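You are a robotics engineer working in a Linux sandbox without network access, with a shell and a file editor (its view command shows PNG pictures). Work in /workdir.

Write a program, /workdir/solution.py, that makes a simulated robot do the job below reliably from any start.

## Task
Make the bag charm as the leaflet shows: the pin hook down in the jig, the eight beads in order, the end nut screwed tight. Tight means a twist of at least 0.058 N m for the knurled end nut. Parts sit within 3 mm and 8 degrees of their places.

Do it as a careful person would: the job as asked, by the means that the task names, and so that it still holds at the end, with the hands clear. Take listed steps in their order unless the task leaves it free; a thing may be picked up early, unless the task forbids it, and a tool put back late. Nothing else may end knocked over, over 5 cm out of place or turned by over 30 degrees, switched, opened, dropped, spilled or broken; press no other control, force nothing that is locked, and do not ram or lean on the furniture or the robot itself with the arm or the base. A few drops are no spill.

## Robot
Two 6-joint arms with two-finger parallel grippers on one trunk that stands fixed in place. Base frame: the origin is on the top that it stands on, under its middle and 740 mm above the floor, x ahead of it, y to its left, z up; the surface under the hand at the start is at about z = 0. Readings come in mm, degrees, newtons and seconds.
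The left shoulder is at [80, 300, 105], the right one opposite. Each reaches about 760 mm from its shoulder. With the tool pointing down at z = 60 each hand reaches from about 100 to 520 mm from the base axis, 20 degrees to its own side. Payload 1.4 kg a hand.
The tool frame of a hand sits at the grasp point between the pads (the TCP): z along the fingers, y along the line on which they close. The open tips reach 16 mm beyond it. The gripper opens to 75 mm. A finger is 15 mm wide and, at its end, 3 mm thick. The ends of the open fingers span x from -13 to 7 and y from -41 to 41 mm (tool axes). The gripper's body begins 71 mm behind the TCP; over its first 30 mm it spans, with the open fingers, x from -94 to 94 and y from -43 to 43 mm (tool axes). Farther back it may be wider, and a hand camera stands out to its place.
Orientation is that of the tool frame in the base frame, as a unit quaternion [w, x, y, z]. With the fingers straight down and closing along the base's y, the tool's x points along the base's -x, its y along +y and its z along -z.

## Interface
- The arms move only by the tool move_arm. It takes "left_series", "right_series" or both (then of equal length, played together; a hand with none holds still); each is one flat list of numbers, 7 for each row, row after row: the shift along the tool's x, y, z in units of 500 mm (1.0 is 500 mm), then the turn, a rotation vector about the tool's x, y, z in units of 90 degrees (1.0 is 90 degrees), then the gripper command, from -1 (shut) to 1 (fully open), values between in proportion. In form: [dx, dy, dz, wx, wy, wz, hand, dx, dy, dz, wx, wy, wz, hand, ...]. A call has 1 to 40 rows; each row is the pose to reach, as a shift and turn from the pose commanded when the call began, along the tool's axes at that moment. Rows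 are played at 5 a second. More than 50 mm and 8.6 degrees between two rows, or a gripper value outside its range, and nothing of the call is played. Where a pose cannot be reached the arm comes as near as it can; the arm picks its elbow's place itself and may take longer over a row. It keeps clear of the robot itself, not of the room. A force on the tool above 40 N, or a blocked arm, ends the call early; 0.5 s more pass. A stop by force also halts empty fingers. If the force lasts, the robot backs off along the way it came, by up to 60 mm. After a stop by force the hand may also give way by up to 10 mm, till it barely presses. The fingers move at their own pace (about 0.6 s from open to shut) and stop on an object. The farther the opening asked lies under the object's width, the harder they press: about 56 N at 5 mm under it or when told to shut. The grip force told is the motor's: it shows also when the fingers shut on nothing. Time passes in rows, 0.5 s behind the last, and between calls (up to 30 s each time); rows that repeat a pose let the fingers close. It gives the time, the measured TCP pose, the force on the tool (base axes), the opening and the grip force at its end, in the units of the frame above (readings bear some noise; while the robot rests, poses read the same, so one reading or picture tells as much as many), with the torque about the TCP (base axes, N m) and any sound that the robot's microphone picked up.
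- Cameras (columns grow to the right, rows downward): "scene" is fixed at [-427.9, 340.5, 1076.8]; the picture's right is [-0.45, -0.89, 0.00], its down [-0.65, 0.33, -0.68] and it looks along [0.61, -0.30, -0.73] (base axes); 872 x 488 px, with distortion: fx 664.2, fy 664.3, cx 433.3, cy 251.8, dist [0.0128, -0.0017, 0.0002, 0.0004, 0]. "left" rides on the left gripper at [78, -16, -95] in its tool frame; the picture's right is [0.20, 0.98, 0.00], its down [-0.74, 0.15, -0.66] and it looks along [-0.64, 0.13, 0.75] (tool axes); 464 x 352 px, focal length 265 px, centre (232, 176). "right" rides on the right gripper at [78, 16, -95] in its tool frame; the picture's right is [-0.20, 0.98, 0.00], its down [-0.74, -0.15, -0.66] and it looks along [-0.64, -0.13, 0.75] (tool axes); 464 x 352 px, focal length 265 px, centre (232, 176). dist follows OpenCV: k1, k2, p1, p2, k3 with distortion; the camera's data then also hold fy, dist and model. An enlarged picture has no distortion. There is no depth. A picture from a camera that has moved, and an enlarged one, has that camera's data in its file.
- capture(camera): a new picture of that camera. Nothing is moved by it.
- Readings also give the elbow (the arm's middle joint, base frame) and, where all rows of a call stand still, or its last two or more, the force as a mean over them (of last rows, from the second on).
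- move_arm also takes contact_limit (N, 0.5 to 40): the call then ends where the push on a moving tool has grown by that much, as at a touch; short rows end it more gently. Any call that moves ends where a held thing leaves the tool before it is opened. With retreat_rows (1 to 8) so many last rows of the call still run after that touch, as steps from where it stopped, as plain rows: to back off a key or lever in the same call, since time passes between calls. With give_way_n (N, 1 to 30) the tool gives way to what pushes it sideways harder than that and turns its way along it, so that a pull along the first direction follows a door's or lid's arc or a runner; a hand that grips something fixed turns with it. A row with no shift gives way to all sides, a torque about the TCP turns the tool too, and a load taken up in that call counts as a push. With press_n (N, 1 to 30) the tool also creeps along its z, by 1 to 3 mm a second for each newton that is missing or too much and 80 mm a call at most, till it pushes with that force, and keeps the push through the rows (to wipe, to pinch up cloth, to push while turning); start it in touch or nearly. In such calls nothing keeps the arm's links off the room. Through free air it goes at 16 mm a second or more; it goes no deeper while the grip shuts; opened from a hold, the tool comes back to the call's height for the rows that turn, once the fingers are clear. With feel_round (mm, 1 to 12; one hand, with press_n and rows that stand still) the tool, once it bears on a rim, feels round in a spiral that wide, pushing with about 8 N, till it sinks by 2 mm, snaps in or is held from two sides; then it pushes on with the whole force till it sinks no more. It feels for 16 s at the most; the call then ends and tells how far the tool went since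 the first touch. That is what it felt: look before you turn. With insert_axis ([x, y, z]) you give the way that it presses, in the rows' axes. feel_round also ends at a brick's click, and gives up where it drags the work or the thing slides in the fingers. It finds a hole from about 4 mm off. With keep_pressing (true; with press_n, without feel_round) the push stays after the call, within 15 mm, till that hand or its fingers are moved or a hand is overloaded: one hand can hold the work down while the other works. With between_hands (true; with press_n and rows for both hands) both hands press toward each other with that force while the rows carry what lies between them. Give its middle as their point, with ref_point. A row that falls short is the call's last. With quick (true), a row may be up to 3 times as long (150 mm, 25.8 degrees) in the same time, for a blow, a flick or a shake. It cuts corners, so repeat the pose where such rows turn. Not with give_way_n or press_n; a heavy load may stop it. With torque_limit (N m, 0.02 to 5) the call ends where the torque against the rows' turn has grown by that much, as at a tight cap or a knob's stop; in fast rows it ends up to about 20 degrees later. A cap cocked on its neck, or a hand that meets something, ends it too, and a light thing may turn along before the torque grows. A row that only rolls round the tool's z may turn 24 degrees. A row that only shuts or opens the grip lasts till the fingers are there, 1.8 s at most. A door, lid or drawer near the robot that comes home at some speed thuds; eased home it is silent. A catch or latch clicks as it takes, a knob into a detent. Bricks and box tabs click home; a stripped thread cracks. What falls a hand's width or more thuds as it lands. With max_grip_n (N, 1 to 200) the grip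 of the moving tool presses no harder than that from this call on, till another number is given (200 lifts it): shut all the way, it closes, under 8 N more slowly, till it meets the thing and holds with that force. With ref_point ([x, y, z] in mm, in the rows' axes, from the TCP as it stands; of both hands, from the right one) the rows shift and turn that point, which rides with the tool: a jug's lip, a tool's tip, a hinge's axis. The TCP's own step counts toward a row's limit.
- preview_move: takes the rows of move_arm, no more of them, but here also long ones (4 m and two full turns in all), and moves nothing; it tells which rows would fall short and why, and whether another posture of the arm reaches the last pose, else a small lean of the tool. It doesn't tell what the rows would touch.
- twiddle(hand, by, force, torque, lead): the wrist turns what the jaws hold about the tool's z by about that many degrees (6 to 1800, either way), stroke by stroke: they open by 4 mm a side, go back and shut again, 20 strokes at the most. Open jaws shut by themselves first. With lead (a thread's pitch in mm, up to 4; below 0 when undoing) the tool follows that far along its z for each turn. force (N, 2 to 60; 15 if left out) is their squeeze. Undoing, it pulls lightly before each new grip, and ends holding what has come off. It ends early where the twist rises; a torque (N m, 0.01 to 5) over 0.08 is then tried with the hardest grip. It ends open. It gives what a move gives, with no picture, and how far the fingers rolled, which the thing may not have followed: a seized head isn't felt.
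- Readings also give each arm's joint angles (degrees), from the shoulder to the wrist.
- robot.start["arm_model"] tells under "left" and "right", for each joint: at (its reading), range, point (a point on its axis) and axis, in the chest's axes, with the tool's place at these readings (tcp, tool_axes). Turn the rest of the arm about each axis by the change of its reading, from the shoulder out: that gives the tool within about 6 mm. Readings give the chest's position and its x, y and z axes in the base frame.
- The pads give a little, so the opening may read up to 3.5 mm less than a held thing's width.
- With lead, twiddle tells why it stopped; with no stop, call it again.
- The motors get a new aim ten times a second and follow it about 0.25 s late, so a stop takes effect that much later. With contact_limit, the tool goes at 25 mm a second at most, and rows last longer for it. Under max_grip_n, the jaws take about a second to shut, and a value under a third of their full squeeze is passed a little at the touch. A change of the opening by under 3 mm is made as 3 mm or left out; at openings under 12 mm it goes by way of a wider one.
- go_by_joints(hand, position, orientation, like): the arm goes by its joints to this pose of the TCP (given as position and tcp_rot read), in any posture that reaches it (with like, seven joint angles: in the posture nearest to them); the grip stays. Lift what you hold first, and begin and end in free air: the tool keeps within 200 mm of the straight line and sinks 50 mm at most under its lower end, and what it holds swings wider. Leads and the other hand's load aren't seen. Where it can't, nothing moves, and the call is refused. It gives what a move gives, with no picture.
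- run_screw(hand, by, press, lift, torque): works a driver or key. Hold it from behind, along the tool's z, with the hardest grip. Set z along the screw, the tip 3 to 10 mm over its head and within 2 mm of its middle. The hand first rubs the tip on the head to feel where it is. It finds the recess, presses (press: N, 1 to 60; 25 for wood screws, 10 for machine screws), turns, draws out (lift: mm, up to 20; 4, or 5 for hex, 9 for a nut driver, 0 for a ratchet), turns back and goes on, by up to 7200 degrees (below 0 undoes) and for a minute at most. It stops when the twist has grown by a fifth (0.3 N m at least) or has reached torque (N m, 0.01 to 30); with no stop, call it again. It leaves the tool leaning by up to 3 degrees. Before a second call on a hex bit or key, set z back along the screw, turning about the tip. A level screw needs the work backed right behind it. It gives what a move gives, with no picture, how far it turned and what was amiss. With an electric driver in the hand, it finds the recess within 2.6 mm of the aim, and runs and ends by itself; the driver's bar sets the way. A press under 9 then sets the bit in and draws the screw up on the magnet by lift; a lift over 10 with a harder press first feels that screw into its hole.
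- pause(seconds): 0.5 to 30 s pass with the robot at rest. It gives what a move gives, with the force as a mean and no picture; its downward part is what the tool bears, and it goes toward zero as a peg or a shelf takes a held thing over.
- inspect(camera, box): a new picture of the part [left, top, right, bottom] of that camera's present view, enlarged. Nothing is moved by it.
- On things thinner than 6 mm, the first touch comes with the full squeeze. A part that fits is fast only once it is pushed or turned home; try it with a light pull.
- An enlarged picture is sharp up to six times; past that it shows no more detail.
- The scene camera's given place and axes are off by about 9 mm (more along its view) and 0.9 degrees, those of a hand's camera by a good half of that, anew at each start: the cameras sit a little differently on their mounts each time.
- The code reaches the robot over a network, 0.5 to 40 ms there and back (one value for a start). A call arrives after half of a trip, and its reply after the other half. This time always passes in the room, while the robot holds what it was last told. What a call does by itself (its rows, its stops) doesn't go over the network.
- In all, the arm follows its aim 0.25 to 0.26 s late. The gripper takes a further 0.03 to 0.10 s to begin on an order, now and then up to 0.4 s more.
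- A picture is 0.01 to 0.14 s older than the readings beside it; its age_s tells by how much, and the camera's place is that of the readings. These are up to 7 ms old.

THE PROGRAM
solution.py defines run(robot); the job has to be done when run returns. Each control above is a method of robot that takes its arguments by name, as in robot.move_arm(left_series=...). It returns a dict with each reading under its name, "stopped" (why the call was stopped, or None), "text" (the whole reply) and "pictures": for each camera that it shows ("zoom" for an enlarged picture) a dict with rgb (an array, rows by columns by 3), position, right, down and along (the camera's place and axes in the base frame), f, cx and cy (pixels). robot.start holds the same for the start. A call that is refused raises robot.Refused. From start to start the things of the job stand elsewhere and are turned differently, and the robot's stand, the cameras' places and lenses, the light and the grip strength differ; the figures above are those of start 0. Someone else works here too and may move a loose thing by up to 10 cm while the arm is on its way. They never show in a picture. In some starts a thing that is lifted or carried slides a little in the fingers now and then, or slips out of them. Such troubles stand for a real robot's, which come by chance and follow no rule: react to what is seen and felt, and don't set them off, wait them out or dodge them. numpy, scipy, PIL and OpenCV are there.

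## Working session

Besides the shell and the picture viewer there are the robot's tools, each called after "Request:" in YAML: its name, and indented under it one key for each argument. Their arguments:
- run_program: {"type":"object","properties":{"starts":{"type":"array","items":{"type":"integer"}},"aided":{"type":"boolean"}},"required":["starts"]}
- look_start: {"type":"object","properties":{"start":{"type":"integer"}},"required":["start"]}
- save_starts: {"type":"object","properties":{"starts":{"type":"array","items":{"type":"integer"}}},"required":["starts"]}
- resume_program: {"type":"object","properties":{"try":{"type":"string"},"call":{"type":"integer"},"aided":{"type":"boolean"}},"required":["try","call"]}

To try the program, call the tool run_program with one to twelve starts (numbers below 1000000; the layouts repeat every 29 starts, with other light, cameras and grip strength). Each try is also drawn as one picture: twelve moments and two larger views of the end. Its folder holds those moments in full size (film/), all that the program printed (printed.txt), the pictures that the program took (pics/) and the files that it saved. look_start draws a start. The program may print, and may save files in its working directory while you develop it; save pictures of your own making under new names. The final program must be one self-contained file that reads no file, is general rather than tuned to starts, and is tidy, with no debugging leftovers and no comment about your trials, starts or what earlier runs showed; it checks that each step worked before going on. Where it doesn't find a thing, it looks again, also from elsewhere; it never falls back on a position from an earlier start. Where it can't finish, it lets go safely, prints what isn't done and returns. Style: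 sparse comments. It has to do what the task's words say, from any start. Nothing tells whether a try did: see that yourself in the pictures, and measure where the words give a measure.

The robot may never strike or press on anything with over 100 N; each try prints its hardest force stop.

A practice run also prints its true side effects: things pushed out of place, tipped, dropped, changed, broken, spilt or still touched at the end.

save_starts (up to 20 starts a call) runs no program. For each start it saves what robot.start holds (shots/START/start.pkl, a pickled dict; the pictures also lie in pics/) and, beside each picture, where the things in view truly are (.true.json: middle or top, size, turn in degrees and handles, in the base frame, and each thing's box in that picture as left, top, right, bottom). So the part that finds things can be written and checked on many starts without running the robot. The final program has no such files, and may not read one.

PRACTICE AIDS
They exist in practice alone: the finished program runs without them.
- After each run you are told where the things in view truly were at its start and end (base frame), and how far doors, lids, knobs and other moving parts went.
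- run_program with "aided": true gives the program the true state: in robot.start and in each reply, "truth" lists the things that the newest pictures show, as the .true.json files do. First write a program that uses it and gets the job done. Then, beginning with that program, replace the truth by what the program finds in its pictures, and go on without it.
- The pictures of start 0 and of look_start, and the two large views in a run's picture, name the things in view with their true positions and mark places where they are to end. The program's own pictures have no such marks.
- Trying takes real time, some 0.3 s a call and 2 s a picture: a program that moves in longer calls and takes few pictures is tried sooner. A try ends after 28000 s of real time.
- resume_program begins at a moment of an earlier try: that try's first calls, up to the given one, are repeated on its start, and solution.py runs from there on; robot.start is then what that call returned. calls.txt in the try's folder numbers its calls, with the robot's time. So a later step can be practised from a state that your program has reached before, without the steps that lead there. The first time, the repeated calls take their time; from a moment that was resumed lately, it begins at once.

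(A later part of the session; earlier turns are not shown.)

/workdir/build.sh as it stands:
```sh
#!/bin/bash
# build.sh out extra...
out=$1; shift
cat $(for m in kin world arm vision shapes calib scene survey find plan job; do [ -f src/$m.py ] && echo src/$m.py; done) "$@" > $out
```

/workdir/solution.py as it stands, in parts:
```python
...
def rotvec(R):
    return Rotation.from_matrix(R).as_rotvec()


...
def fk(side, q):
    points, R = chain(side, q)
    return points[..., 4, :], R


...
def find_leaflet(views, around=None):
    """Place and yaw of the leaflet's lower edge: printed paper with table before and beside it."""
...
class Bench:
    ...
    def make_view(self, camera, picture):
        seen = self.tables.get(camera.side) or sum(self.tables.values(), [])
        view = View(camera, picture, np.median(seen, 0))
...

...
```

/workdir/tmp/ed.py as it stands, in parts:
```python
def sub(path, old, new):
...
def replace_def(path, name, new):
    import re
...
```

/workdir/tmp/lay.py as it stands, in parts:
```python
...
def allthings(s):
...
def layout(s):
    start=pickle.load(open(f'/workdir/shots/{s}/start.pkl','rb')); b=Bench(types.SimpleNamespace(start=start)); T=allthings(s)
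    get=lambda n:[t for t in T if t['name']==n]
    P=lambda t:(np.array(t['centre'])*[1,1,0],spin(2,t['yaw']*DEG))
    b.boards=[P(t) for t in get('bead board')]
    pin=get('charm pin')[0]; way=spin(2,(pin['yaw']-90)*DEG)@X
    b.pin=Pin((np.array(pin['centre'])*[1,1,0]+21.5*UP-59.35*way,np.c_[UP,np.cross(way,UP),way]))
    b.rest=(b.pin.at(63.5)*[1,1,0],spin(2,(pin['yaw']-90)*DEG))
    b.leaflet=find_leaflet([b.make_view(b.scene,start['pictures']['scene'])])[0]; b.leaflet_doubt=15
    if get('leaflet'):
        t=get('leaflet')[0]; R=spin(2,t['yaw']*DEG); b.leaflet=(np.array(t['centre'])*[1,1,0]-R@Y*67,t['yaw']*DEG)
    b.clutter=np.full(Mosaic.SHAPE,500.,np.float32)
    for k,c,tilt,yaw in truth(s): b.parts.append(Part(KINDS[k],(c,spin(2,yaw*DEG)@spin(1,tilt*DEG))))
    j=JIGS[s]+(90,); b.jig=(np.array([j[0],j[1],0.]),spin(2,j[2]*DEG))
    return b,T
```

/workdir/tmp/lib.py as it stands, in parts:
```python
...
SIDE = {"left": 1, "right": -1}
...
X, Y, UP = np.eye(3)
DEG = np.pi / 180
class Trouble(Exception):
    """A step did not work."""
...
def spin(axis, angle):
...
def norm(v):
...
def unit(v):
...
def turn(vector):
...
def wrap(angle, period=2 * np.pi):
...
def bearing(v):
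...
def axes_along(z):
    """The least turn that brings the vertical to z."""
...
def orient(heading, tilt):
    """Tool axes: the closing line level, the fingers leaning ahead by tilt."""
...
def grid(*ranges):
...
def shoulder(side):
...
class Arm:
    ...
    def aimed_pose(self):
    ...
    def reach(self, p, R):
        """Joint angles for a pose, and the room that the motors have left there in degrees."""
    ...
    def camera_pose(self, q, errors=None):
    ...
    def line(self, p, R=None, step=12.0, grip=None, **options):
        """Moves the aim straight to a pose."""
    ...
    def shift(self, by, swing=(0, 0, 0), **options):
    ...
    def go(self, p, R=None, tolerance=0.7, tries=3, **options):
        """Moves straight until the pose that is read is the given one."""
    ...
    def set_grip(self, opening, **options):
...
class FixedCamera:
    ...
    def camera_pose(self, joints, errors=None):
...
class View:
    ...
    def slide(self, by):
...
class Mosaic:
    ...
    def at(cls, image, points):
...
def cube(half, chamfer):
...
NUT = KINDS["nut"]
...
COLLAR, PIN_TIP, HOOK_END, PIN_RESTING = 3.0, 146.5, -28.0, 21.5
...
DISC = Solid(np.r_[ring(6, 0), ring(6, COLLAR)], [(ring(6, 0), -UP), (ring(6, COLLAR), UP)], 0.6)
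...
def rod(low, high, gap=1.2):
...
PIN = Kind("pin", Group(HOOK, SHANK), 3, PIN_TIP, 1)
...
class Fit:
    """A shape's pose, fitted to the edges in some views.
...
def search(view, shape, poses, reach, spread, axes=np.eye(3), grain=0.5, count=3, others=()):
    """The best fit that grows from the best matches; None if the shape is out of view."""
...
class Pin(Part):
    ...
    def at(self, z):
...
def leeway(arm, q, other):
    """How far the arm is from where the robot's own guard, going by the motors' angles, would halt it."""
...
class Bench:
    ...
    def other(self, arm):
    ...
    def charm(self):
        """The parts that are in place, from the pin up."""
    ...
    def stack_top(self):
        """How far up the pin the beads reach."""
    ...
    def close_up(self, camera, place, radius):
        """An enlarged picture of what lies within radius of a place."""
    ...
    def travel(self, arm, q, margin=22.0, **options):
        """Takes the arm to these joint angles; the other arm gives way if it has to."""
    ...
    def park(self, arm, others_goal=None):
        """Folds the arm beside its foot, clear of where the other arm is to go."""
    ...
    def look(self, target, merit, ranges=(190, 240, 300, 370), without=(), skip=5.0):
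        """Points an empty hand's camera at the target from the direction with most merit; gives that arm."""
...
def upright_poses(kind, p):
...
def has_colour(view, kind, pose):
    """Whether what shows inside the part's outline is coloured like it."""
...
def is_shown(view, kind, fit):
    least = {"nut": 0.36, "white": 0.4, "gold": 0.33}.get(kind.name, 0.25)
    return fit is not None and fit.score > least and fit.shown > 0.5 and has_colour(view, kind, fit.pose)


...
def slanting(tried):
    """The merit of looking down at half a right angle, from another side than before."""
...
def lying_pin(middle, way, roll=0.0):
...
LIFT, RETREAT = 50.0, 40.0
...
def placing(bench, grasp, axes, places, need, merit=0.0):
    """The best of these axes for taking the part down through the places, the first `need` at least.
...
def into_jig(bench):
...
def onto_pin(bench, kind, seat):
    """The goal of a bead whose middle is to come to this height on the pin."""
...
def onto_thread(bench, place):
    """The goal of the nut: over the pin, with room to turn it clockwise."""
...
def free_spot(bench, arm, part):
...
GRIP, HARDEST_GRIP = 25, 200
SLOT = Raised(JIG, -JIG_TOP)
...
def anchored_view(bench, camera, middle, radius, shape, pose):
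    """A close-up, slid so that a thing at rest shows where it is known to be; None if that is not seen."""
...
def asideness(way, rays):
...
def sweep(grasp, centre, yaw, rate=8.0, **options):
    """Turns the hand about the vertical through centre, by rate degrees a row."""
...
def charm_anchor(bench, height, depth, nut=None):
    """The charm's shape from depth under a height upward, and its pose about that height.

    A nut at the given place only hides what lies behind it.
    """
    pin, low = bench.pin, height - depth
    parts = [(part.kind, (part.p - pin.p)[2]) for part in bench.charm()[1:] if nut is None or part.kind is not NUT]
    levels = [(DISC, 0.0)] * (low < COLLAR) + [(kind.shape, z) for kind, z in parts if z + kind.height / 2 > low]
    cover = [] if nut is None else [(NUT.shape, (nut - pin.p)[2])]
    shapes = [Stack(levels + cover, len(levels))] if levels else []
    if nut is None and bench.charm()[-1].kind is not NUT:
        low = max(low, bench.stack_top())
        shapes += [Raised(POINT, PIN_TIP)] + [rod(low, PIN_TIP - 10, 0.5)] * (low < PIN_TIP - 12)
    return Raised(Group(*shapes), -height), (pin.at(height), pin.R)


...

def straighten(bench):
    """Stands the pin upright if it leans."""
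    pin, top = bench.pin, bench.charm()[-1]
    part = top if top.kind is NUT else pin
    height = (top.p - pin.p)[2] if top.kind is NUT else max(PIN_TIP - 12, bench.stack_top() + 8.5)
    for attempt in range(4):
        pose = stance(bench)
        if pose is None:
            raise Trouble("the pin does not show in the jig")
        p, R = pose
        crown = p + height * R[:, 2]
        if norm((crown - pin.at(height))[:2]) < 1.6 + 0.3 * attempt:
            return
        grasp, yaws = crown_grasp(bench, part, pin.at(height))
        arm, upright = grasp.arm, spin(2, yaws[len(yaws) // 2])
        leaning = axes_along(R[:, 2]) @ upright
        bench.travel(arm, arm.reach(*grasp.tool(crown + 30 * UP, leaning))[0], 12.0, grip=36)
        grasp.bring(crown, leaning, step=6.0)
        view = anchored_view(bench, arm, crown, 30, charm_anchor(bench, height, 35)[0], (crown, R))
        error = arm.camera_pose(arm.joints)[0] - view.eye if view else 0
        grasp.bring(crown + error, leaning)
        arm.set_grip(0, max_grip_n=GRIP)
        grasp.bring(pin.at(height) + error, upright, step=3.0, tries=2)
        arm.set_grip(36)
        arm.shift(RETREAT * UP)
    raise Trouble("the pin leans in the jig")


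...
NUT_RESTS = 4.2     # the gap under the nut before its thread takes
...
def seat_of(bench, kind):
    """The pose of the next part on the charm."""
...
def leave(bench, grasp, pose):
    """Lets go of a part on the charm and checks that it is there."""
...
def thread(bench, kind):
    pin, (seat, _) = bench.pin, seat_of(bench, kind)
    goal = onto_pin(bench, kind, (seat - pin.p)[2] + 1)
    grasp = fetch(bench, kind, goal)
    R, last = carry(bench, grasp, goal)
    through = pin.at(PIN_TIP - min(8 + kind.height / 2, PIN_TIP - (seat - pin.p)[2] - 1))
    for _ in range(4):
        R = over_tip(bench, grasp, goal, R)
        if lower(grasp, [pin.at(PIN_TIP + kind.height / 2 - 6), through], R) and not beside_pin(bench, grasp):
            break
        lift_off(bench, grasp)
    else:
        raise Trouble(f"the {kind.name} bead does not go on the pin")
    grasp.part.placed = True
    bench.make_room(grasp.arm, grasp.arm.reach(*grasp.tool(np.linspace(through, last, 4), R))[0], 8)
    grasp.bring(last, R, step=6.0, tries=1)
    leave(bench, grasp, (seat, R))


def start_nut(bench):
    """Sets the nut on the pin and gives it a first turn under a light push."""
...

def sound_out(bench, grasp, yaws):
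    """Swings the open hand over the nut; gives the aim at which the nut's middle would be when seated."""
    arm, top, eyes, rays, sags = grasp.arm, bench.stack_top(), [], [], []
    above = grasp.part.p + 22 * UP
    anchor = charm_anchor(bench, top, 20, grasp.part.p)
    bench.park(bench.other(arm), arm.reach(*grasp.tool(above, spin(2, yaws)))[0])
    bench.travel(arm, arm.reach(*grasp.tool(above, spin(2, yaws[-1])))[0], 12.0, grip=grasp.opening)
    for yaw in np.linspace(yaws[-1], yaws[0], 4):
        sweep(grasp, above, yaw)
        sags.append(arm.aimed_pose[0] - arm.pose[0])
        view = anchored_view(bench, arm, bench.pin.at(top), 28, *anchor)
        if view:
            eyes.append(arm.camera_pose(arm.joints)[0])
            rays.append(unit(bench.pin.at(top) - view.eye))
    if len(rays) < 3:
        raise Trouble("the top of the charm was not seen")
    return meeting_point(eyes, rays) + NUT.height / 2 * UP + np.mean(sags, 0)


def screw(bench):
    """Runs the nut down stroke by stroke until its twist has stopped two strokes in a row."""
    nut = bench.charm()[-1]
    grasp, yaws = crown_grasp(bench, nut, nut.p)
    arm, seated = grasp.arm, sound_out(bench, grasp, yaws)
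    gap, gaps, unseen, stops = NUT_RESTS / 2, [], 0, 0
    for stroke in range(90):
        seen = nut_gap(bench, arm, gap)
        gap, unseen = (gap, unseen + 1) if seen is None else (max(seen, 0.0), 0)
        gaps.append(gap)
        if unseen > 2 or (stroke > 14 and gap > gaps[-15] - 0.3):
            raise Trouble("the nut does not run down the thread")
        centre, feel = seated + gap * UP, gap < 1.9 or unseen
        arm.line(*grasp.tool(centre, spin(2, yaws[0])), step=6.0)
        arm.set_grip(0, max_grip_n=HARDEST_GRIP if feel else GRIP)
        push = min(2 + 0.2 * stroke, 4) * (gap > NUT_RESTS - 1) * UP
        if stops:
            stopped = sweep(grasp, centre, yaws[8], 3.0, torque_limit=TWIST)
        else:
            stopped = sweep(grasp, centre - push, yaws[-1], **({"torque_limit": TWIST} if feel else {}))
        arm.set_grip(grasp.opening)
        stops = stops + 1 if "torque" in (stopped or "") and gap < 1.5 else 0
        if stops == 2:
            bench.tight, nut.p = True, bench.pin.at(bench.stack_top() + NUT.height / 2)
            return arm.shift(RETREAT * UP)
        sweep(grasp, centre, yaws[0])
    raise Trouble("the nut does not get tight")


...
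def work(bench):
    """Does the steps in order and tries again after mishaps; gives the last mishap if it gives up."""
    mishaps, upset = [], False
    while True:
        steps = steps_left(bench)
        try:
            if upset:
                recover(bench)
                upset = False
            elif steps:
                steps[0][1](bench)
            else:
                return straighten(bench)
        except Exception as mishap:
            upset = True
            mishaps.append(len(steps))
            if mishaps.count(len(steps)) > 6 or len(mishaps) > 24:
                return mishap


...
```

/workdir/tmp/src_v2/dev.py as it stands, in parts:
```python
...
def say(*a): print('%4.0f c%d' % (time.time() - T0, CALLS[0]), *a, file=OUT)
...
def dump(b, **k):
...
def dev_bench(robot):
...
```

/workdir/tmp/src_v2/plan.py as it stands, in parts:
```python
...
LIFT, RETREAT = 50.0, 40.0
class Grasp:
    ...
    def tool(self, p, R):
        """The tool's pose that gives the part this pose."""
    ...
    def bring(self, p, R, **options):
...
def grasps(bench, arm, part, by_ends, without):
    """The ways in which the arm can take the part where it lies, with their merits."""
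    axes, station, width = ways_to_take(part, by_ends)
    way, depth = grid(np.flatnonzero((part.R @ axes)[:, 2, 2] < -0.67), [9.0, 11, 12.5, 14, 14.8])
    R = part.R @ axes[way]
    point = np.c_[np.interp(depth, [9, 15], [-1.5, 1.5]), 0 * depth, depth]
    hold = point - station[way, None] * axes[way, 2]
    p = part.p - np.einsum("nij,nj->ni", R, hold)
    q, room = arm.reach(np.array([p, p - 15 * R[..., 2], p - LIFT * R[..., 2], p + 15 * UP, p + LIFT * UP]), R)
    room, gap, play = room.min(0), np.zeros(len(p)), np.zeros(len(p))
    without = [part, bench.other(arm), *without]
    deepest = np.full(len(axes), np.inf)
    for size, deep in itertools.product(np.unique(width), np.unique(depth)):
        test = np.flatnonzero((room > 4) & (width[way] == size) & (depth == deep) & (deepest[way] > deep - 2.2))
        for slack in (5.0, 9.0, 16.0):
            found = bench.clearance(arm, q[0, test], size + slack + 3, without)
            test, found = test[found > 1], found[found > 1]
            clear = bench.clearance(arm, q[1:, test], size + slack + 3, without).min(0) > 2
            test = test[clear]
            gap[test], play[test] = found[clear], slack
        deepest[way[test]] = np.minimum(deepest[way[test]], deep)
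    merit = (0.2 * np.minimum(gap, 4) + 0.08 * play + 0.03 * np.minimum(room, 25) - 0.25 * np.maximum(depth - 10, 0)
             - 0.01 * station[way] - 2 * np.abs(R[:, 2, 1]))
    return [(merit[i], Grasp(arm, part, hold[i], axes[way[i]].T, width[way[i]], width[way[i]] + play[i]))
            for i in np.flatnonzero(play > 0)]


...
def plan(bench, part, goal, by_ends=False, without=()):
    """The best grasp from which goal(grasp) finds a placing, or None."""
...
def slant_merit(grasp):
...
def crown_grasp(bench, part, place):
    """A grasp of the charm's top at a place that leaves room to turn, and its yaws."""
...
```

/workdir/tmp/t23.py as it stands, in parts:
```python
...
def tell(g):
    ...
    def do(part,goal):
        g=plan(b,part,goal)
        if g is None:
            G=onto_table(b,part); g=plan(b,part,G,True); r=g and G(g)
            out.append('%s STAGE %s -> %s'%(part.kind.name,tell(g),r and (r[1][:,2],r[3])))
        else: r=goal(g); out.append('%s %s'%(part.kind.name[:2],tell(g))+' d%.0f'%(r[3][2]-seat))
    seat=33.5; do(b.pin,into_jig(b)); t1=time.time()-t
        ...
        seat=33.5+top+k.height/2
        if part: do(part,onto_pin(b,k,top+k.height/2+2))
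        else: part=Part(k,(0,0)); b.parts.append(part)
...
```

```bash
cd /workdir; PYTHONPATH=tmp python - <<'E'
from ed import *
sub('find','''{"nut": 0.36,''','''{"nut": 0.41,''')
sub('find',"    return fit is not None and fit.score > least and fit.shown > 0.5 and has_colour(view, kind, fit.pose)",
 "    return fit.score > least and fit.shown > 0.5 and fit.one_sided < 0.55 and has_colour(view, kind, fit.pose)")
replace_def('job','stance','''
def gauged_view(bench, arm, middle, radius):
    """A close-up whose camera is placed and turned by one of the jig; None if the jig does not show."""
    p, R = seat_of(bench, PIN)
    gauge = anchored_view(bench, arm, p - 12 * UP, 60, SLOT, (p, R))
    if gauge is None:
        return None
    jig = Fit([gauge], SLOT, (p, R), [3, 3, 3, 0.03, 0.03, 0.03])
    view, swing = bench.close_up(arm, middle, radius), R @ jig.R.T
    view.slide(p + swing @ (gauge.eye - jig.p) - view.eye)
    view.axes = swing @ view.axes
    return view


def charm_views(bench, middle, radius):
    """Yields gauged close-ups of the charm from across the slot, each from another side."""
    slot, tried = bench.jig[1][:, 0], []

    def merit(way):
        return 3 * np.minimum(asideness(way, [slot]), 0.85) + slanting(tried)(way) - way[:, 2]

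    for _ in range(4):
        arm = bench.look(bench.pin.at(55), merit, (300, 370), bench.charm(), 15.0)
        tried.append(unit(arm.camera_pose(arm.joints)[0] - bench.pin.p))
        view = gauged_view(bench, arm, middle, radius)
        if view:
            yield view


def stance(bench, allowed=1.8):
    """The pose of the pin, which can lean along the slot; None if it does not show.

    A tip that is farther off than allowed is looked at twice.
    """
    pin, shape, views = bench.pin, charm_anchor(bench, 0.0, 0.0)[0], []
    leans = turn(np.arange(-24, 25, 1.5)[:, None] * DEG * bench.jig[1][:, 1])
    poses = [(pin.p + 19 * (lean[:, 2] - UP), lean @ pin.R) for lean in leans]
    for view in charm_views(bench, pin.at(70), 88):
        fit = search(view, shape, poses, 2, [1, 0.3, 0.4, 0.0003, 0.1, 0.02], bench.jig[1], grain=0.7, others=views)
        if fit and fit.score > 0.25:
            if views or norm((fit.p + PIN_TIP * fit.R[:, 2] - pin.p)[:2]) < allowed:
                return fit.pose
            views.append(view)
    return None


def nudge(bench, grasp, anchor, pose, wanted):
    """Takes hold of a part of the charm that has this pose and sets it to the wanted one."""
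    arm, (p, R) = grasp.arm, grasp.tool(*pose)
    bench.travel(arm, arm.reach(p - 30 * R[:, 2], R)[0], 12.0, grip=grasp.opening)
    arm.go(p, R, step=6.0)
    view = anchored_view(bench, arm, pose[0], 30, *anchor)
    error = arm.camera_pose(arm.joints)[0] - view.eye if view else 0
    grasp.bring(pose[0] + error, pose[1])
    arm.set_grip(0, max_grip_n=GRIP)
    grasp.bring(wanted[0] + error, wanted[1], step=3.0, tries=2)
    arm.set_grip(grasp.opening)
    arm.shift(-RETREAT * arm.pose[1][:, 2])


def square_up(bench, cube):
    """Turns the cube on top of the charm square to the jig, less what tightening will turn it."""
    wanted = bench.jig[1] @ spin(2, 1.5 * DEG)
    for attempt in range(4):
        fits = (search(view, cube.kind.shape, upright_poses(cube.kind, cube.p), 4, [2, 2, 0.4, 0.01, 0.01, 0.2], grain=0.3)
                for view in charm_views(bench, cube.p, 25))
        fit = next((fit for fit in fits if fit and fit.score > 0.25), None)
        if fit is None:
            raise Trouble("the cube does not show on the charm")
        off = wrap(bearing(fit.R[:, 0]) - bearing(wanted[:, 0]), np.pi / 2)
        cube.R = spin(2, off) @ wanted
        grasp = abs(off) > (2.5 + 0.5 * attempt) * DEG and plan(bench, cube, lambda grasp: (slant_merit(grasp),))
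        if not grasp:
            return
        nudge(bench, grasp, (cube.kind.shape, cube.pose), cube.pose, (cube.p, wanted))
    raise Trouble("the cube does not stay square")
''')
replace_def('job','straighten','''
def straighten(bench):
    """Stands the pin upright if it leans, and squares the cube if that is the last bead on it."""
    pin, top = bench.pin, bench.charm()[-1]
    part = top if top.kind is NUT else pin
    height = (top.p - pin.p)[2] if top.kind is NUT else max(PIN_TIP - 12, bench.stack_top() + 8.5)
    for allowed in (1.8, 2.0, 2.3, 2.6):
        pose = stance(bench, allowed)
        if pose is None:
            raise Trouble("the pin does not show in the jig")
        p, R = pose
        if norm((p + PIN_TIP * R[:, 2] - pin.p)[:2]) < allowed:
            return top.kind.square and square_up(bench, top)
        grasp, yaws = crown_grasp(bench, part, pin.at(height))
        grasp.opening, crown, upright = 36.0, p + height * R[:, 2], spin(2, yaws[len(yaws) // 2])
        anchor = charm_anchor(bench, height, 35)[0], (crown, R)
        nudge(bench, grasp, anchor, (crown, axes_along(R[:, 2]) @ upright), (pin.at(height), upright))
    raise Trouble("the pin leans in the jig")
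''')
sub('job',"[(DISC, 0.0)] * (low < COLLAR)","[(DISC, 0.0)] * bool(low < COLLAR)")
sub('job',"[rod(low, PIN_TIP - 10, 0.5)] * (low < PIN_TIP - 12)","[rod(low, PIN_TIP - 10, 0.5)] * bool(low < PIN_TIP - 12)")
sub('job','''    grasp.bring(last, R, step=6.0, tries=1)
    leave(bench, grasp, (seat, R))
''','''    grasp.bring(last, R, step=6.0, tries=1)
    leave(bench, grasp, (seat, R))
    if kind.square:
        straighten(bench)
''')
replace_def('job','sound_out','''
def sound_out(bench, grasp, yaws):
    """Swings the open hand over the nut; gives where the seated nut's middle is for this arm, and the arm's sag."""
    arm, top, errors, sags = grasp.arm, bench.stack_top(), [], []
    above = grasp.part.p + 22 * UP
    anchor = charm_anchor(bench, top, 20, grasp.part.p)
    bench.park(bench.other(arm), arm.reach(*grasp.tool(above, spin(2, yaws)))[0])
    bench.travel(arm, arm.reach(*grasp.tool(above, spin(2, yaws[-1])))[0], 12.0, grip=grasp.opening)
    for yaw in np.linspace(yaws[-1], yaws[0], 4):
        sweep(grasp, above, yaw)
        sags.append(arm.aimed_pose[0] - arm.pose[0])
        view = anchored_view(bench, arm, bench.pin.at(top), 28, *anchor)
        if view:
            seen = Fit([view], *anchor, [8, 8, 8, 0.02, 0.02, 0.02]).p
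            errors.append(arm.camera_pose(arm.joints)[0] - view.eye + seen - anchor[1][0])
    if len(errors) < 3:
        raise Trouble("the top of the charm was not seen")
    return bench.pin.at(top + NUT.height / 2) + np.mean(errors, 0), np.mean(sags, 0)


def grip_nut(grasp, place, yaw, force):
    """Shuts the fingers on the nut alone, going higher where they meet the wider bead under it."""
    for rise in (0, 2, 4):
        grasp.bring(place + rise * UP, spin(2, yaw), step=6.0, tolerance=1.2, tries=2)
        grasp.arm.set_grip(0, max_grip_n=force)
        if NUT.width - 4 < grasp.arm.opening < NUT.width + 0.5:
            return rise
        grasp.arm.set_grip(grasp.opening)
    raise Trouble("the fingers do not shut on the nut")
''')
sub('job',"arm, seated = grasp.arm, sound_out(bench, grasp, yaws)","arm, (seated, sag) = grasp.arm, sound_out(bench, grasp, yaws)")
sub('job','''        centre, feel = seated + gap * UP, gap < 1.9 or unseen
        arm.line(*grasp.tool(centre, spin(2, yaws[0])), step=6.0)
        arm.set_grip(0, max_grip_n=HARDEST_GRIP if feel else GRIP)
''','''        feel = gap < 1.9 or unseen
        seated = seated + grip_nut(grasp, seated + gap * UP, yaws[0], HARDEST_GRIP if feel else GRIP) * UP / 2
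        centre = seated + sag + gap * UP
''')
sub('job',"> 6 or len(mishaps) > 24","> 8 or len(mishaps) > 36")
# grasp merit
sub('plan','''             - 0.01 * station[way] - 2 * np.abs(R[:, 2, 1]))
''','''             - 0.01 * station[way] - 2 * np.abs(R[:, 2, 1]))
    merit[play > 0] += 0.08 * np.minimum(leeway(arm, q[0, play > 0], None), 15)
''')
E
grep -n "def onto_table" -A24 src/plan.py | head -3; grep -h "open 1[0-9]\.[0-9]$" runs/022_start9/out.txt | awk '{print $NF}' | sort -n | uniq -c | tr '\n' ' '; grep -h "opening\|open" runs/020_start27/out.txt | head -12 | cut -c1-200
```

```text
169:def onto_table(bench, part):
170-    """The goal of a part that is put down in a free place, upright or pointing away from the arm."""
171-    spots = {arm: free_spot(bench, arm, part) for arm in bench.arms.values()}
      5 14.2       5 16.2       6 16.3       8 16.5       5 17.6       5 17.8       8 19.0       6 19.4   24 c674 open nut [280.0, 1.0, 178.0] y53.0 t0 | - | pur [280.0, 1.0, 133.0] y-96.0 t0 F [-1.5, 5.6, -3.3] T [-0.01, 0.04, -0.06] 23.5 0.0
  63 c691 open nut [280.0, 2.0, 178.0] y24.0 t0 | - | pur [280.0, 1.0, 133.0] y-97.0 t0 F [-0.3, 3.5, -2.1] T [-0.04, -0.04, -0.05] 23.5 0.0
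  91 c704 open nut [280.0, 0.0, 178.0] y-3.0 t0 | - | pur [280.0, 1.0, 133.0] y-97.0 t0 F [-0.5, 5.9, -2.9] T [-0.06, 0.01, -0.06] 24.1 0.1
 125 c717 open nut [280.0, 0.0, 178.0] y-34.0 t0 | - | pur [280.0, 1.0, 133.0] y-97.0 t0 F [-0.4, 4.1, -2.9] T [-0.01, 0.0, -0.02] 24.4 0.1
 164 c730 open nut [280.0, 0.0, 178.0] y-41.0 t0 | - | pur [280.0, 1.0, 133.0] y-98.0 t0 F [-1.0, 4.7, -2.7] T [-0.04, 0.0, -0.02] 24.1 0.1
 216 c747 open nut [280.0, 1.0, 178.0] y-65.0 t0 | - | pur [280.0, 1.0, 133.0] y-98.0 t0 F [-1.1, 5.9, -4.0] T [-0.05, 0.02, -0.06] 23.8 0.0
 286 c771 open nut [280.0, 3.0, 178.0] y-82.0 t1 | - | pur [280.0, 3.0, 133.0] y-98.0 t1 F [-3.1, 2.4, -2.8] T [-0.06, -0.03, -0.02] 23.8 0.0
```

```bash
cd /workdir; PYTHONPATH=tmp python - <<'E'
from ed import *
replace_def('plan','onto_table','''
def handy_way(bench, arm, spot, part):
    """The direction in which a part lies best at a spot: away from the arm, or for the pin one that lets it reach the jig."""
    outward = unit((spot - shoulder(arm.side)) * [1, 1, 0])
    for angle in (90, -90, 125, -125, 0, 180) if part.kind is PIN else ():
        way = spin(2, -SIDE[arm.side] * angle * DEG) @ outward
        if plan(bench, Pin(lying_pin(spot + 4.5 * UP, way, np.pi / 2)), into_jig(bench), without=[part]):
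            return way, 1.0
    return outward, 0.2 if part.kind is PIN else 1.0


def onto_table(bench, part):
    """The goal of a part that is put down in a free place, upright or lying so that it can be taken well."""
    spots = {arm: free_spot(bench, arm, part) for arm in bench.arms.values()}
    ways = {arm: handy_way(bench, arm, spot, part) for arm, spot in spots.items()}
    heading, tilt = grid(np.arange(0, 360, 15) * DEG, np.arange(-30, 36, 5) * DEG)
    kind, is_pin = part.kind, part.kind is PIN

    def goal(grasp):
        axes, (way, worth) = orient(heading, tilt) @ grasp.R, ways[grasp.arm]
        axis = axes[..., 2]
        slant, along = np.arccos(np.clip(axis[:, 2], -1, 1)) / DEG, unit(axis[:, :2]) @ way[:2]
        if kind.name not in ("nut", "pin"):
            slant, along = np.minimum(slant, 180 - slant), np.abs(along)
        merit = np.select([slant < (0 if is_pin else 16), np.abs(slant - 90) < (3 if is_pin else 31), slant > 170],
                          [4 - slant / 10, 2 * worth * along - np.abs(slant - 90) / 20, -9.0 if is_pin else -3.0], -9.0)
        low = np.full(len(axes), 7.5) if is_pin else -(axes[:, 2] @ kind.shape.points.T).min(1)
        places = spots[grasp.arm] - 60 * is_pin * axis[:, None] + (low[:, None] + [LIFT, 20, 1.5])[..., None] * UP
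        return placing(bench, grasp, axes, places, 3, merit)
    return goal
''')
s=open('/workdir/tmp/lay.py').read()
s=s.replace("np.c_[UP,np.cross(way,UP),way]))","np.c_[UP,np.cross(way,UP),way]@spin(2,17*DEG)))")
open('/workdir/tmp/lay.py','w').write(s)
s=open('/workdir/tmp/t23.py').read()
s=s.replace("if part: do(part,onto_pin(b,k,top+k.height/2+2))","if part: do(part,onto_thread(b,b.pin.at(top+NUT_RESTS+5.5)) if k is NUT else onto_pin(b,k,top+k.height/2+2))")
s=s.replace("        else: r=goal(g);","""            if part.kind is PIN and r:
                way=r[1][:,2]; b.pin=Pin(lying_pin(r[3]+60*way-4.5*UP,unit(way*[1,1,0]),np.pi/2)); out.append('then '+tell(plan(b,b.pin,goal)))
        else: r=goal(g);""")
open('/workdir/tmp/t23.py','w').write(s)
E
./build.sh tmp/lib.py; export OMP_NUM_THREADS=1 OPENBLAS_NUM_THREADS=1; cd tmp; (timeout 560 python t23.py $(seq 0 2 28) > a.txt 2>&1 & timeout 560 python t23.py $(seq 1 2 27) > b.txt 2>&1; wait); cat a.txt b.txt | sort -n | sed 's/ o[0-9]*//g; s/\/-\?0 z/ z/g' | cut -c1-420
```

```text
0 23/43s pin STAGE r t-0/17 z34 -> (array([0.5 , 0.87, 0.  ]), array([ 229.39, -444.94,    9.  ])) | then r t-20 z56 | go r t30 z14 d50 | te l t35 z11 d38 | wh r t30 z11 d20 |r l t35 z11 d2 | wh r t30 z11 d2 | pu l t35 z11 d2 | te r t30 z11 d2 | go r t30 z14 d2 | nu r t25 z11 d2
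1 7/26s pi r t-35/-3 z40 d0 | go l t20 z14 d62 | te l t35 z11 d38 | wh r t35 z12 d20 |r l t35 z11 d2 | wh l t30 z11 d2 | pu r t40 z11 d2 | te l t30 z11 d2 | go l t30 z14 d2 | nu r t25 z11 d2
2 6/25s pi r t-35/-3 z40 d0 | go l t30 z14 d50 | te l t30 z11 d44 | wh l t30 z11 d20 |r l t35 z11 d2 | wh l t30 z11 d2 | pu r t40 z11 d2 | te l t30 z11 d2 | go l t30 z14 d2 | nu l t25 z11 d2
3 6/20s pi r t-35/-3 z40 d0 | go l t30 z14 d50 | te l t35 z11 d38 | wh r t40 z11 d14 |r l t35 z11 d2 | pu l t30 z11 d2 | te l t35 z11 d2 | go l t18/10 z15 d2 | nu l t25 z11 d2
4 5/25s pi r t-25/-3 z82 d0 | go l t30 z14 d50 | te l t35 z11 d38 | wh l t30 z11 d20 |r l t35 z11 d2 | wh l t35 z11 d2 | pu l t30 z11 d2 | te l t35 z11 d2 | go l t35 z14 d2 | nu l t25 z11 d2
5 6/20s pi r t-35/-3 z40 d0 | gold STAGE NONE -> None | te l t35 z11 d38 | wh l t35 z11 d20 |r l t35 z11 d2 | wh l t30 z11 d2 | pu l t-30 z11 d2 | te l t-7 z11 d2 | go l t30 z14 d2 | nu l t25 z11 d2
6 6/27s pi r t-25/7 z38 d0 | go r t30 z14 d50 | te r t30 z11 d44 | wh r t30 z11 d20 |r l t35 z11 d2 | wh r t30 z11 d2 | pu l t40 z11 d2 | te r t30 z11 d2 | go r t30 z14 d2 | nu l t45 z12 d2
7 6/25s pi r t-25/7 z38 d0 | go r t30 z14 d50 | te r t30 z11 d44 | wh r t30 z11 d20 |r l t35 z11 d2 | wh r t30 z11 d2 | pu l t40 z11 d2 | te r t40 z11 d2 | go r t30 z14 d2 | nu r t25 z11 d2
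8 7/22s pi r t-30/7 z39 d0 | go l t30 z14 d50 | te l t35 z11 d38 | wh l t35 z11 d20 |r l t35 z11 d2 | wh r t30 z11 d2 | pu r t30 z11 d2 | te l t35 z11 d2 | go l t35 z15 d2 | nut STAGE r t-40 z12 -> (array([-0.09,  0.15,  0.98]), array([305.13, -94.31,  10.09]))
9 8/26s pi r t-35/-3 z40 d0 | go l t30 z14 d50 | te r t35 z11 d38 | wh l t30 z11 d20 |r l t35 z11 d2 | wh r t30 z12 d2 | pu l t25 z11 d2 | te r t30 z11 d2 | go l t30 z14 d2 | nu r t25 z11 d2
10 5/21s pi r t-30/7 z39 d0 | go l t30 z14 d50 | te l t30 z11 d44 | wh l t30 z11 d20 |r l t35 z11 d2 | wh l t30 z11 d2 | pu r t40 z11 d2 | te l t-40 z11 d2 | go l t30 z14 d2 | nu l t25 z11 d2
11 12/26s pin STAGE l t20/-23 z46 -> (array([-0., -1.,  0.]), array([259.39, 267.02,   9.  ])) | then l t-15 z70 | go r t30 z14 d50 | te r t35 z11 d38 | wh r t40 z11 d14 |range STAGE NONE -> None | white STAGE NONE -> None | pu l t45 z11 d2 | te r t35 z11 d2 | go r t2/4 z12 d2 | nu r t30 z12 d2
12 6/22s pi r t-35/-3 z40 d0 | go r t30 z14 d50 | te r t35 z11 d38 | wh l t35 z11 d20 |r r t35 z11 d2 | wh r t30 z11 d2 | te r t30 z11 d2 | nu r t30 z12 d2
13 5/20s pi r t-30/-3 z53 d0 | go l t30 z14 d50 | te r t40 z11 d32 | wh l t30 z11 d20 |r l t35 z11 d2 | wh l t35 z11 d2 | pu l t30 z11 d2 | te l t35 z11 d2 | nu l t25 z11 d2
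14 6/23s pi r t-35/-3 z40 d0 | go l t30 z14 d50 | te l t30 z11 d44 | wh l t30 z11 d20 |r r t35 z11 d2 | wh l t30 z11 d2 | pu r t35 z11 d2 | te l t30 z11 d2 | go r t30 z14 d2 | nu l t25 z11 d2
15 5/17s pi r t-30/-3 z68 d0 | go l t30 z14 d50 | te l t35 z11 d38 | wh l t35 z11 d20 | wh r t40 z11 d2 | pu l t30 z11 d2 | te l t35 z11 d2 | go l t30 z14 d2 | nut STAGE r t5 z11 -> (array([ 0.26,  0.97, -0.  ]), array([125.99,  74.23,   9.05]))
16 8/30s pi r t-30/7 z39 d0 | go l t30 z14 d50 | te l t35 z11 d38 | wh l t30 z11 d20 |r l t35 z11 d2 | wh l t30 z11 d2 | pu l t35 z11 d2 | te r t35 z11 d2 | go r t30 z14 d2 | nu r t25 z11 d2
17 7/21s pi r t-25/7 z38 d0 | go l t30 z14 d50 | te r t35 z11 d38 | wh l t30 z11 d20 |r l t0/-10 z12 d8 | wh l t30 z11 d2 | pu r t40 z11 d2 | te l t30 z11 d2 | go l t30 z14 d2 | nu l t25 z11 d2
18 6/30s pi r t-25/7 z38 d0 | go l t30 z14 d50 | te l t30 z11 d44 | wh l t30 z11 d20 |r l t35 z11 d2 | wh l t30 z11 d2 | pu r t40 z11 d2 | te l t30 z11 d2 | go l t30 z14 d2 | nu l t25 z11 d2
19 6/26s pi l t-25/17 z38 d0 | go l t30 z14 d50 | te l t35 z11 d38 | wh l t35 z11 d20 |r l t35 z11 d2 | wh l t30 z11 d2 | purple STAGE l t-0 z11 -> (array([ 0.5 , -0.87, -0.  ]), array([152.98, 100.61,  10.62])) | te l t30 z11 d2 | go l t35 z15 d2 | nu l t25 z11 d2
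20 6/26s pi r t-35/-3 z40 d0 | go l t25 z14 d62 | te l t35 z11 d38 | wh l t35 z11 d20 |r l t35 z9 d2 | wh l t35 z11 d2 | pu l t30 z11 d2 | te l t35 z11 d2 | go l t30 z14 d2 | nu l t25 z11 d2
21 6/26s pi r t-35/-3 z40 d0 | go l t30 z14 d50 | te l t30 z11 d44 | wh l t30 z11 d20 |r l t35 z11 d2 | wh r t35 z11 d2 | pu l t30 z14 d2 | te l t30 z11 d2 | go l t30 z14 d2 | nu l t25 z11 d2
22 6/21s pi r t-35/-3 z40 d0 | go l t30 z14 d50 | te l t30 z11 d44 | wh l t30 z11 d20 |r r t35 z11 d2 | wh l t30 z11 d2 | pu l t30 z11 d2 | te l t30 z11 d2 | go l t30 z14 d2 | nu l t25 z11 d2
23 7/28s pi r t-25/7 z38 d0 | go r t30 z14 d50 | te r t30 z11 d44 | wh l t35 z11 d20 |r l t35 z11 d2 | wh r t30 z11 d2 | pu l t35 z11 d2 | te r t30 z11 d2 | go r t30 z14 d2 | nu r t25 z11 d2
24 3/17s pi r t-25/37 z38 d0 | go r t25 z14 d62 | te r t35 z11 d38 | wh r t35 z9 d20 |r r t35 z11 d2 | wh r t35 z11 d2 | pu r t25 z11 d2 | go r t30 z14 d2 | nu r t25 z11 d2
25 6/23s pi l t-20/37 z38 d0 | go l t30 z14 d50 | te l t35 z11 d38 | wh l t35 z11 d20 |r l t35 z11 d2 | wh l t35 z11 d2 | pu l t30 z11 d2 | te l t35 z11 d2 | go l t30 z14 d2 | nu l t25 z11 d2
26 5/20s pi r t-25/7 z38 d0 | go r t30 z14 d50 | te l t35 z11 d38 | wh r t30 z11 d20 | wh r t30 z11 d2 | pu l t40 z11 d2 | te l t30 z11 d2 | go r t30 z14 d2 | nut STAGE r t-0 z11 -> (array([0.26, 0.97, 0.  ]), array([155.77, -36.89,   9.05]))
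27 5/22s pi r t-30/-3 z68 d0 | go r t30 z14 d50 | te l t35 z11 d38 | wh l t30 z11 d20 |r l t35 z11 d2 | wh r t30 z11 d2 | pu l t40 z11 d2 | te r t30 z11 d2 | go l t30 z14 d2 | nu r t30 z12 d2
28 6/23s pi r t-35/-3 z40 d0 | go r t30 z14 d50 | te r t35 z11 d38 | wh r t30 z11 d20 |r r t30 z11 d2 | wh l t35 z11 d2 | pu l t-15 z11 d2 | te r t30 z11 d2 | go r t30 z14 d2 | nu l t25 z11 d2
```

```bash
cd /workdir; export OMP_NUM_THREADS=1 OPENBLAS_NUM_THREADS=1
cd tmp; python - <<'E'
from lay import *
for s in (5,11):
    print(s,[(t['name'][:14],t['centre'],t['yaw'],t['tilt']) for t in allthings(s)])
a=[cv2.imread(f'/workdir/shots/{s}/pics/000_scene.png') for s in (5,11)]
cv2.imwrite('o.png',cv2.resize(np.vstack(a),None,fx=1.4,fy=1.4,interpolation=cv2.INTER_CUBIC))
E
```

```text
5 [('charm pin', [430.0, -129.0, 22.0], 5.0, 90), ('gold disc bead', [126.0, 272.0, 5.0], 5.0, 0), ('teal barrel be', [142.0, 105.0, 10.0], 15.0, 0), ('white round be', [99.0, -86.0, 9.0], 12.0, 0), ('large orange b', [354.0, 90.0, 12.0], 102.0, 0), ('white round be', [441.0, 193.0, 9.0], -86.0, 0), ('purple cube be', [126.0, 206.0, 9.0], 173.0, 0), ('teal barrel be', [416.0, 369.0, 8.0], -160.0, 88), ('gold disc bead', [466.0, 84.0, 5.0], -43.0, 0), ('knurled end nu', [182.0, 62.0, 8.0], 160.0, 0), ('bead board', [331.0, 329.0, 8.0], -89.0, 0), ('green cube bea', [360.0, 384.0, 19.0], -89.0, 0), ('black barrel b', [301.0, 329.0, 20.0], -89.0, 0), ('pin rest', [431.0, -132.0, 13.0], -85.0, 0), ('pink round bea', [335.0, -90.0, 19.0], -90.0, 0), ('bead board', [305.0, -90.0, 8.0], -90.0, 0)]
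11 [('charm pin', [546.0, 113.0, 22.0], 79.0, 90), ('gold disc bead', [269.0, 100.0, 5.0], 39.0, 0), ('teal barrel be', [312.0, -113.0, 10.0], -106.0, 0), ('white round be', [6.0, -94.0, 9.0], -153.0, 0), ('large orange b', [692.0, 38.0, 12.0], 165.0, 0), ('white round be', [695.0, -63.0, 9.0], 175.0, 0), ('purple cube be', [338.0, 91.0, 9.0], -41.0, 0), ('teal barrel be', [407.0, 94.0, 10.0], 12.0, 0), ('gold disc bead', [286.0, -14.0, 7.0], 142.0, 23), ('knurled end nu', [437.0, -85.0, 8.0], -79.0, 0), ('leaflet', [439.0, 336.0, 133.0], -16.0, 0), ('pin rest', [550.0, 112.0, 13.0], -11.0, 0), ('pink round bea', [540.0, 35.0, 19.0], 0.0, 0), ('bead board', [540.0, 5.0, 8.0], 0.0, 0), ('bead board', [160.0, 5.0, 8.0], 0.0, 0), ('black barrel b', [160.0, -25.0, 20.0], 0.0, 0)]
```

View /workdir/tmp/o.png

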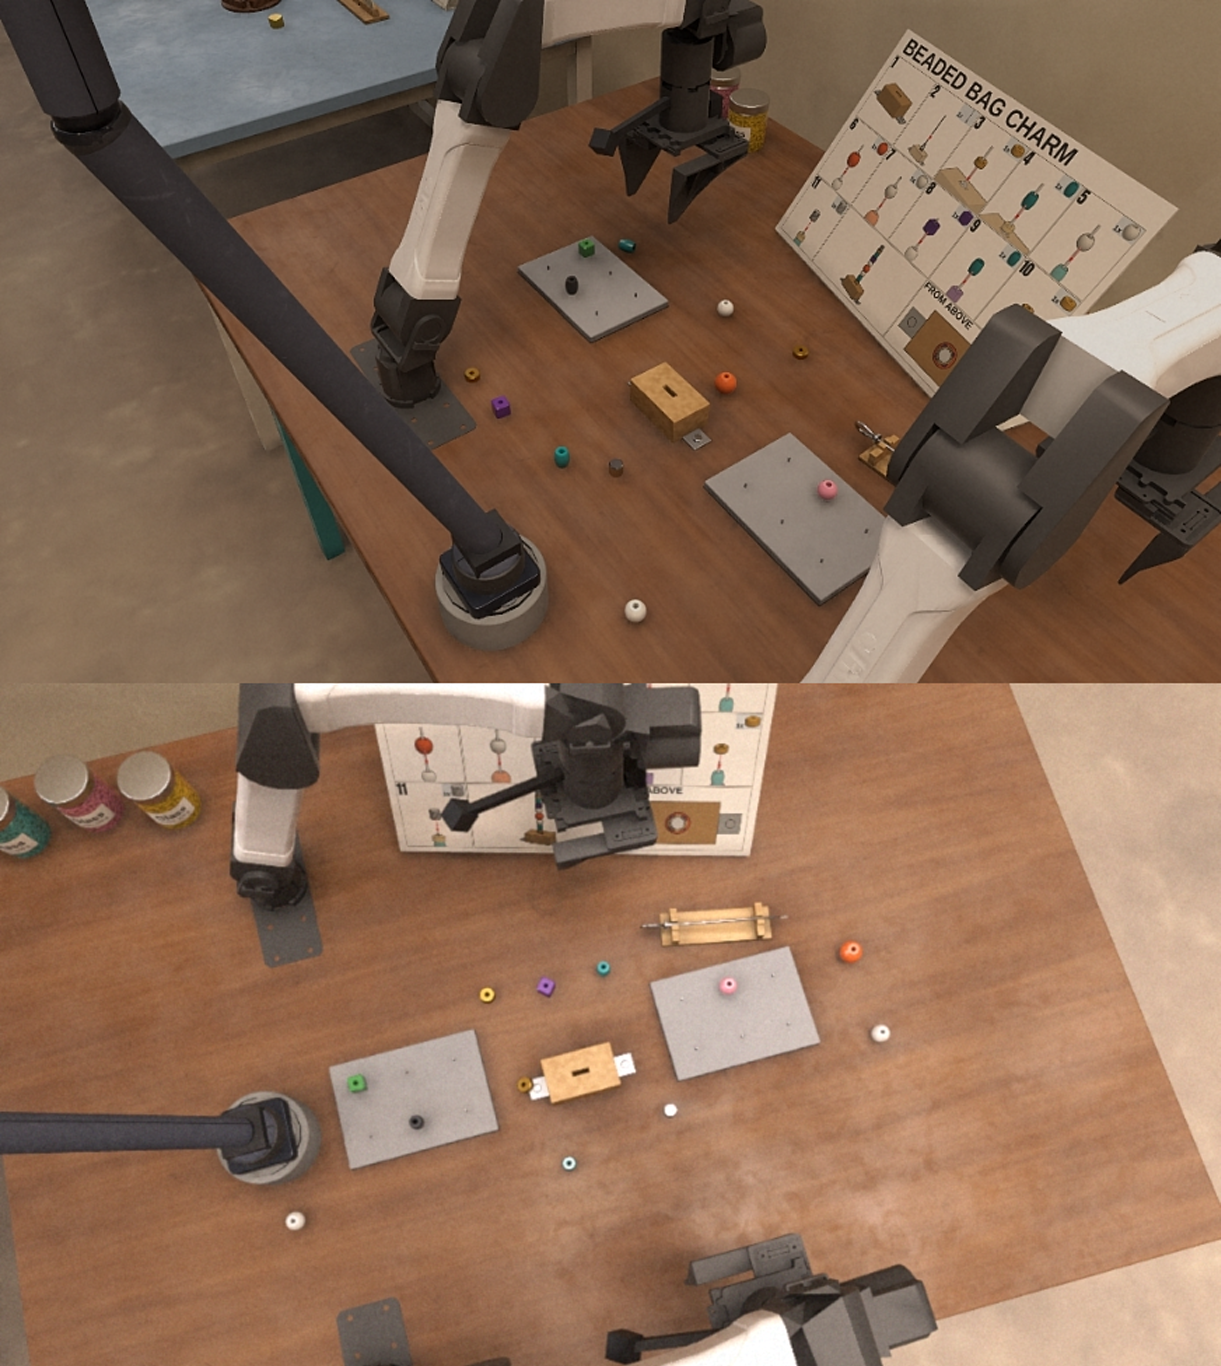

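```bash
cd /workdir; cat > src/exp13.py <<'E'
import re
def preview(arm, joints, grip):
    points, axes = fk(arm.side, np.array(joints)); p, R = arm.aim
    rows = np.c_[(points - p) @ R / 500, rotvec(R.T @ axes) / (np.pi / 2), np.full(len(points), grip / 37.5 - 1)]
    return arm.robot.real.preview_move(**{arm.side + "_series": rows.ravel().tolist()})['text']
def run(robot):
    b = dev_bench(robot)
    b.leaflet = find_leaflet([b.make_view(b.scene, b.robot.start["pictures"]["scene"])])[0]
    for arm in b.arms.values(): arm.errors = arm.errors * 0; b.park(arm)
    data = []
    for side, place in (('right', (126, 272, 4.5)), ('left', (126, 272, 4.5)), ('left', (126, 206, 9)), ('left', (91, -178, 4.5))):
        arm = b.arms[side]; place = np.array(place, float); out = []
        for h in range(-180, 180, 15):
            for t in (-45, -30, -15, 0, 15, 30, 45):
                R = orient(h * DEG, t * DEG); p = place - R @ [1.4, 0, 14.8]
                q, room = arm.reach(np.array([p - d * R[:, 2] for d in (90, 50, 35, 25, 15, 10, 5, 0)]), R)
                if room[1:].min() < 2: continue
                q = q[room > 0]; q0 = arm.aimed_joints
                up = q[0] + np.array([0, -.4, .08, .12, 0, 0])
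                path = list(np.linspace(q0, up, 9)[1:]) + list(np.linspace(up, q[0], 4)[1:-1]) + list(q)
                text = preview(arm, path, 28); data.append((side, place, h, t, np.array(path), text))
                rows = re.search(r'row ([\d, ]+)', text)
                bad = [] if 'fall short' not in text else [int(x) - len(path) for x in rows[1].replace(',', ' ').split()]
                out.append('%d/%d:%s(%.0f)' % (h, t, 'ok' if not bad else '%d%s' % (bad[0], 'o' if 'other arm' in text else 'b' if 'body' in text else '?'), leeway(arm, q[-1], b.other(arm))))
        say(side, place, ' '.join(out))
    pickle.dump(dict(data=data, joints={s: a.joints for s, a in b.arms.items()}), open('guard.pkl', 'wb'))
E
./build.sh solution.py src/dev.py src/exp13.py
```

```text
(no output)
```

Request:
run_program:
  starts: [5]
  aided: true

```text
start 5: the program ran to its end; ended at 8 s after 250 calls; force stops 0; side effects: none; picture: runs/023_start5/film.png
truly, at the start (base frame, mm): charm pin middle [430.0, -129.0, 22.0], turned 5.0 degrees; gold disc bead middle [126.0, 272.0, 5.0], turned 5.0 degrees; teal barrel bead middle [142.0, 105.0, 10.0], turned 15.0 degrees; white round bead middle [99.0, -86.0, 9.0], turned 12.0 degrees; large orange bead middle [354.0, 90.0, 12.0], turned 102.0 degrees; white round bead middle [441.0, 193.0, 9.0], turned -86.0 degrees; purple cube bead middle [126.0, 206.0, 9.0], turned 173.0 degrees; teal barrel bead middle [416.0, 369.0, 8.0], turned -160.0 degrees; gold disc bead middle [466.0, 84.0, 5.0], turned -43.0 degrees; knurled end nut middle [182.0, 62.0, 8.0], turned 160.0 degrees; bead board middle [331.0, 329.0, 8.0], turned -89.0 degrees; green cube bead middle [360.0, 384.0, 19.0], turned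 -89.0 degrees; black barrel bead middle [301.0, 329.0, 20.0], turned -89.0 degrees; pin rest middle [431.0, -132.0, 13.0], turned -85.0 degrees; pink round bead middle [335.0, -90.0, 19.0], turned -90.0 degrees; bead board middle [305.0, -90.0, 8.0], turned -90.0 degrees
truly, at the end (base frame, mm): charm pin middle [430.0, -129.0, 22.0], turned 5.0 degrees; gold disc bead middle [126.0, 272.0, 5.0], turned 5.0 degrees; teal barrel bead middle [142.0, 105.0, 10.0], turned 15.0 degrees; white round bead middle [99.0, -86.0, 9.0], turned 12.0 degrees; large orange bead middle [354.0, 90.0, 12.0], turned 102.0 degrees; white round bead middle [441.0, 193.0, 9.0], turned -86.0 degrees; purple cube bead middle [126.0, 206.0, 9.0], turned 173.0 degrees; teal barrel bead middle [416.0, 369.0, 8.0], turned -160.0 degrees; gold disc bead middle [466.0, 84.0, 5.0], turned -43.0 degrees; knurled end nut middle [182.0, 62.0, 8.0], turned 160.0 degrees; black barrel bead middle [301.0, 329.0, 20.0], turned -89.0 degrees; green cube bead middle [360.0, 384.0, 19.0], turned -89.0 degrees; bead board middle [331.0, 329.0, 8.0], turned -89.0 degrees
```

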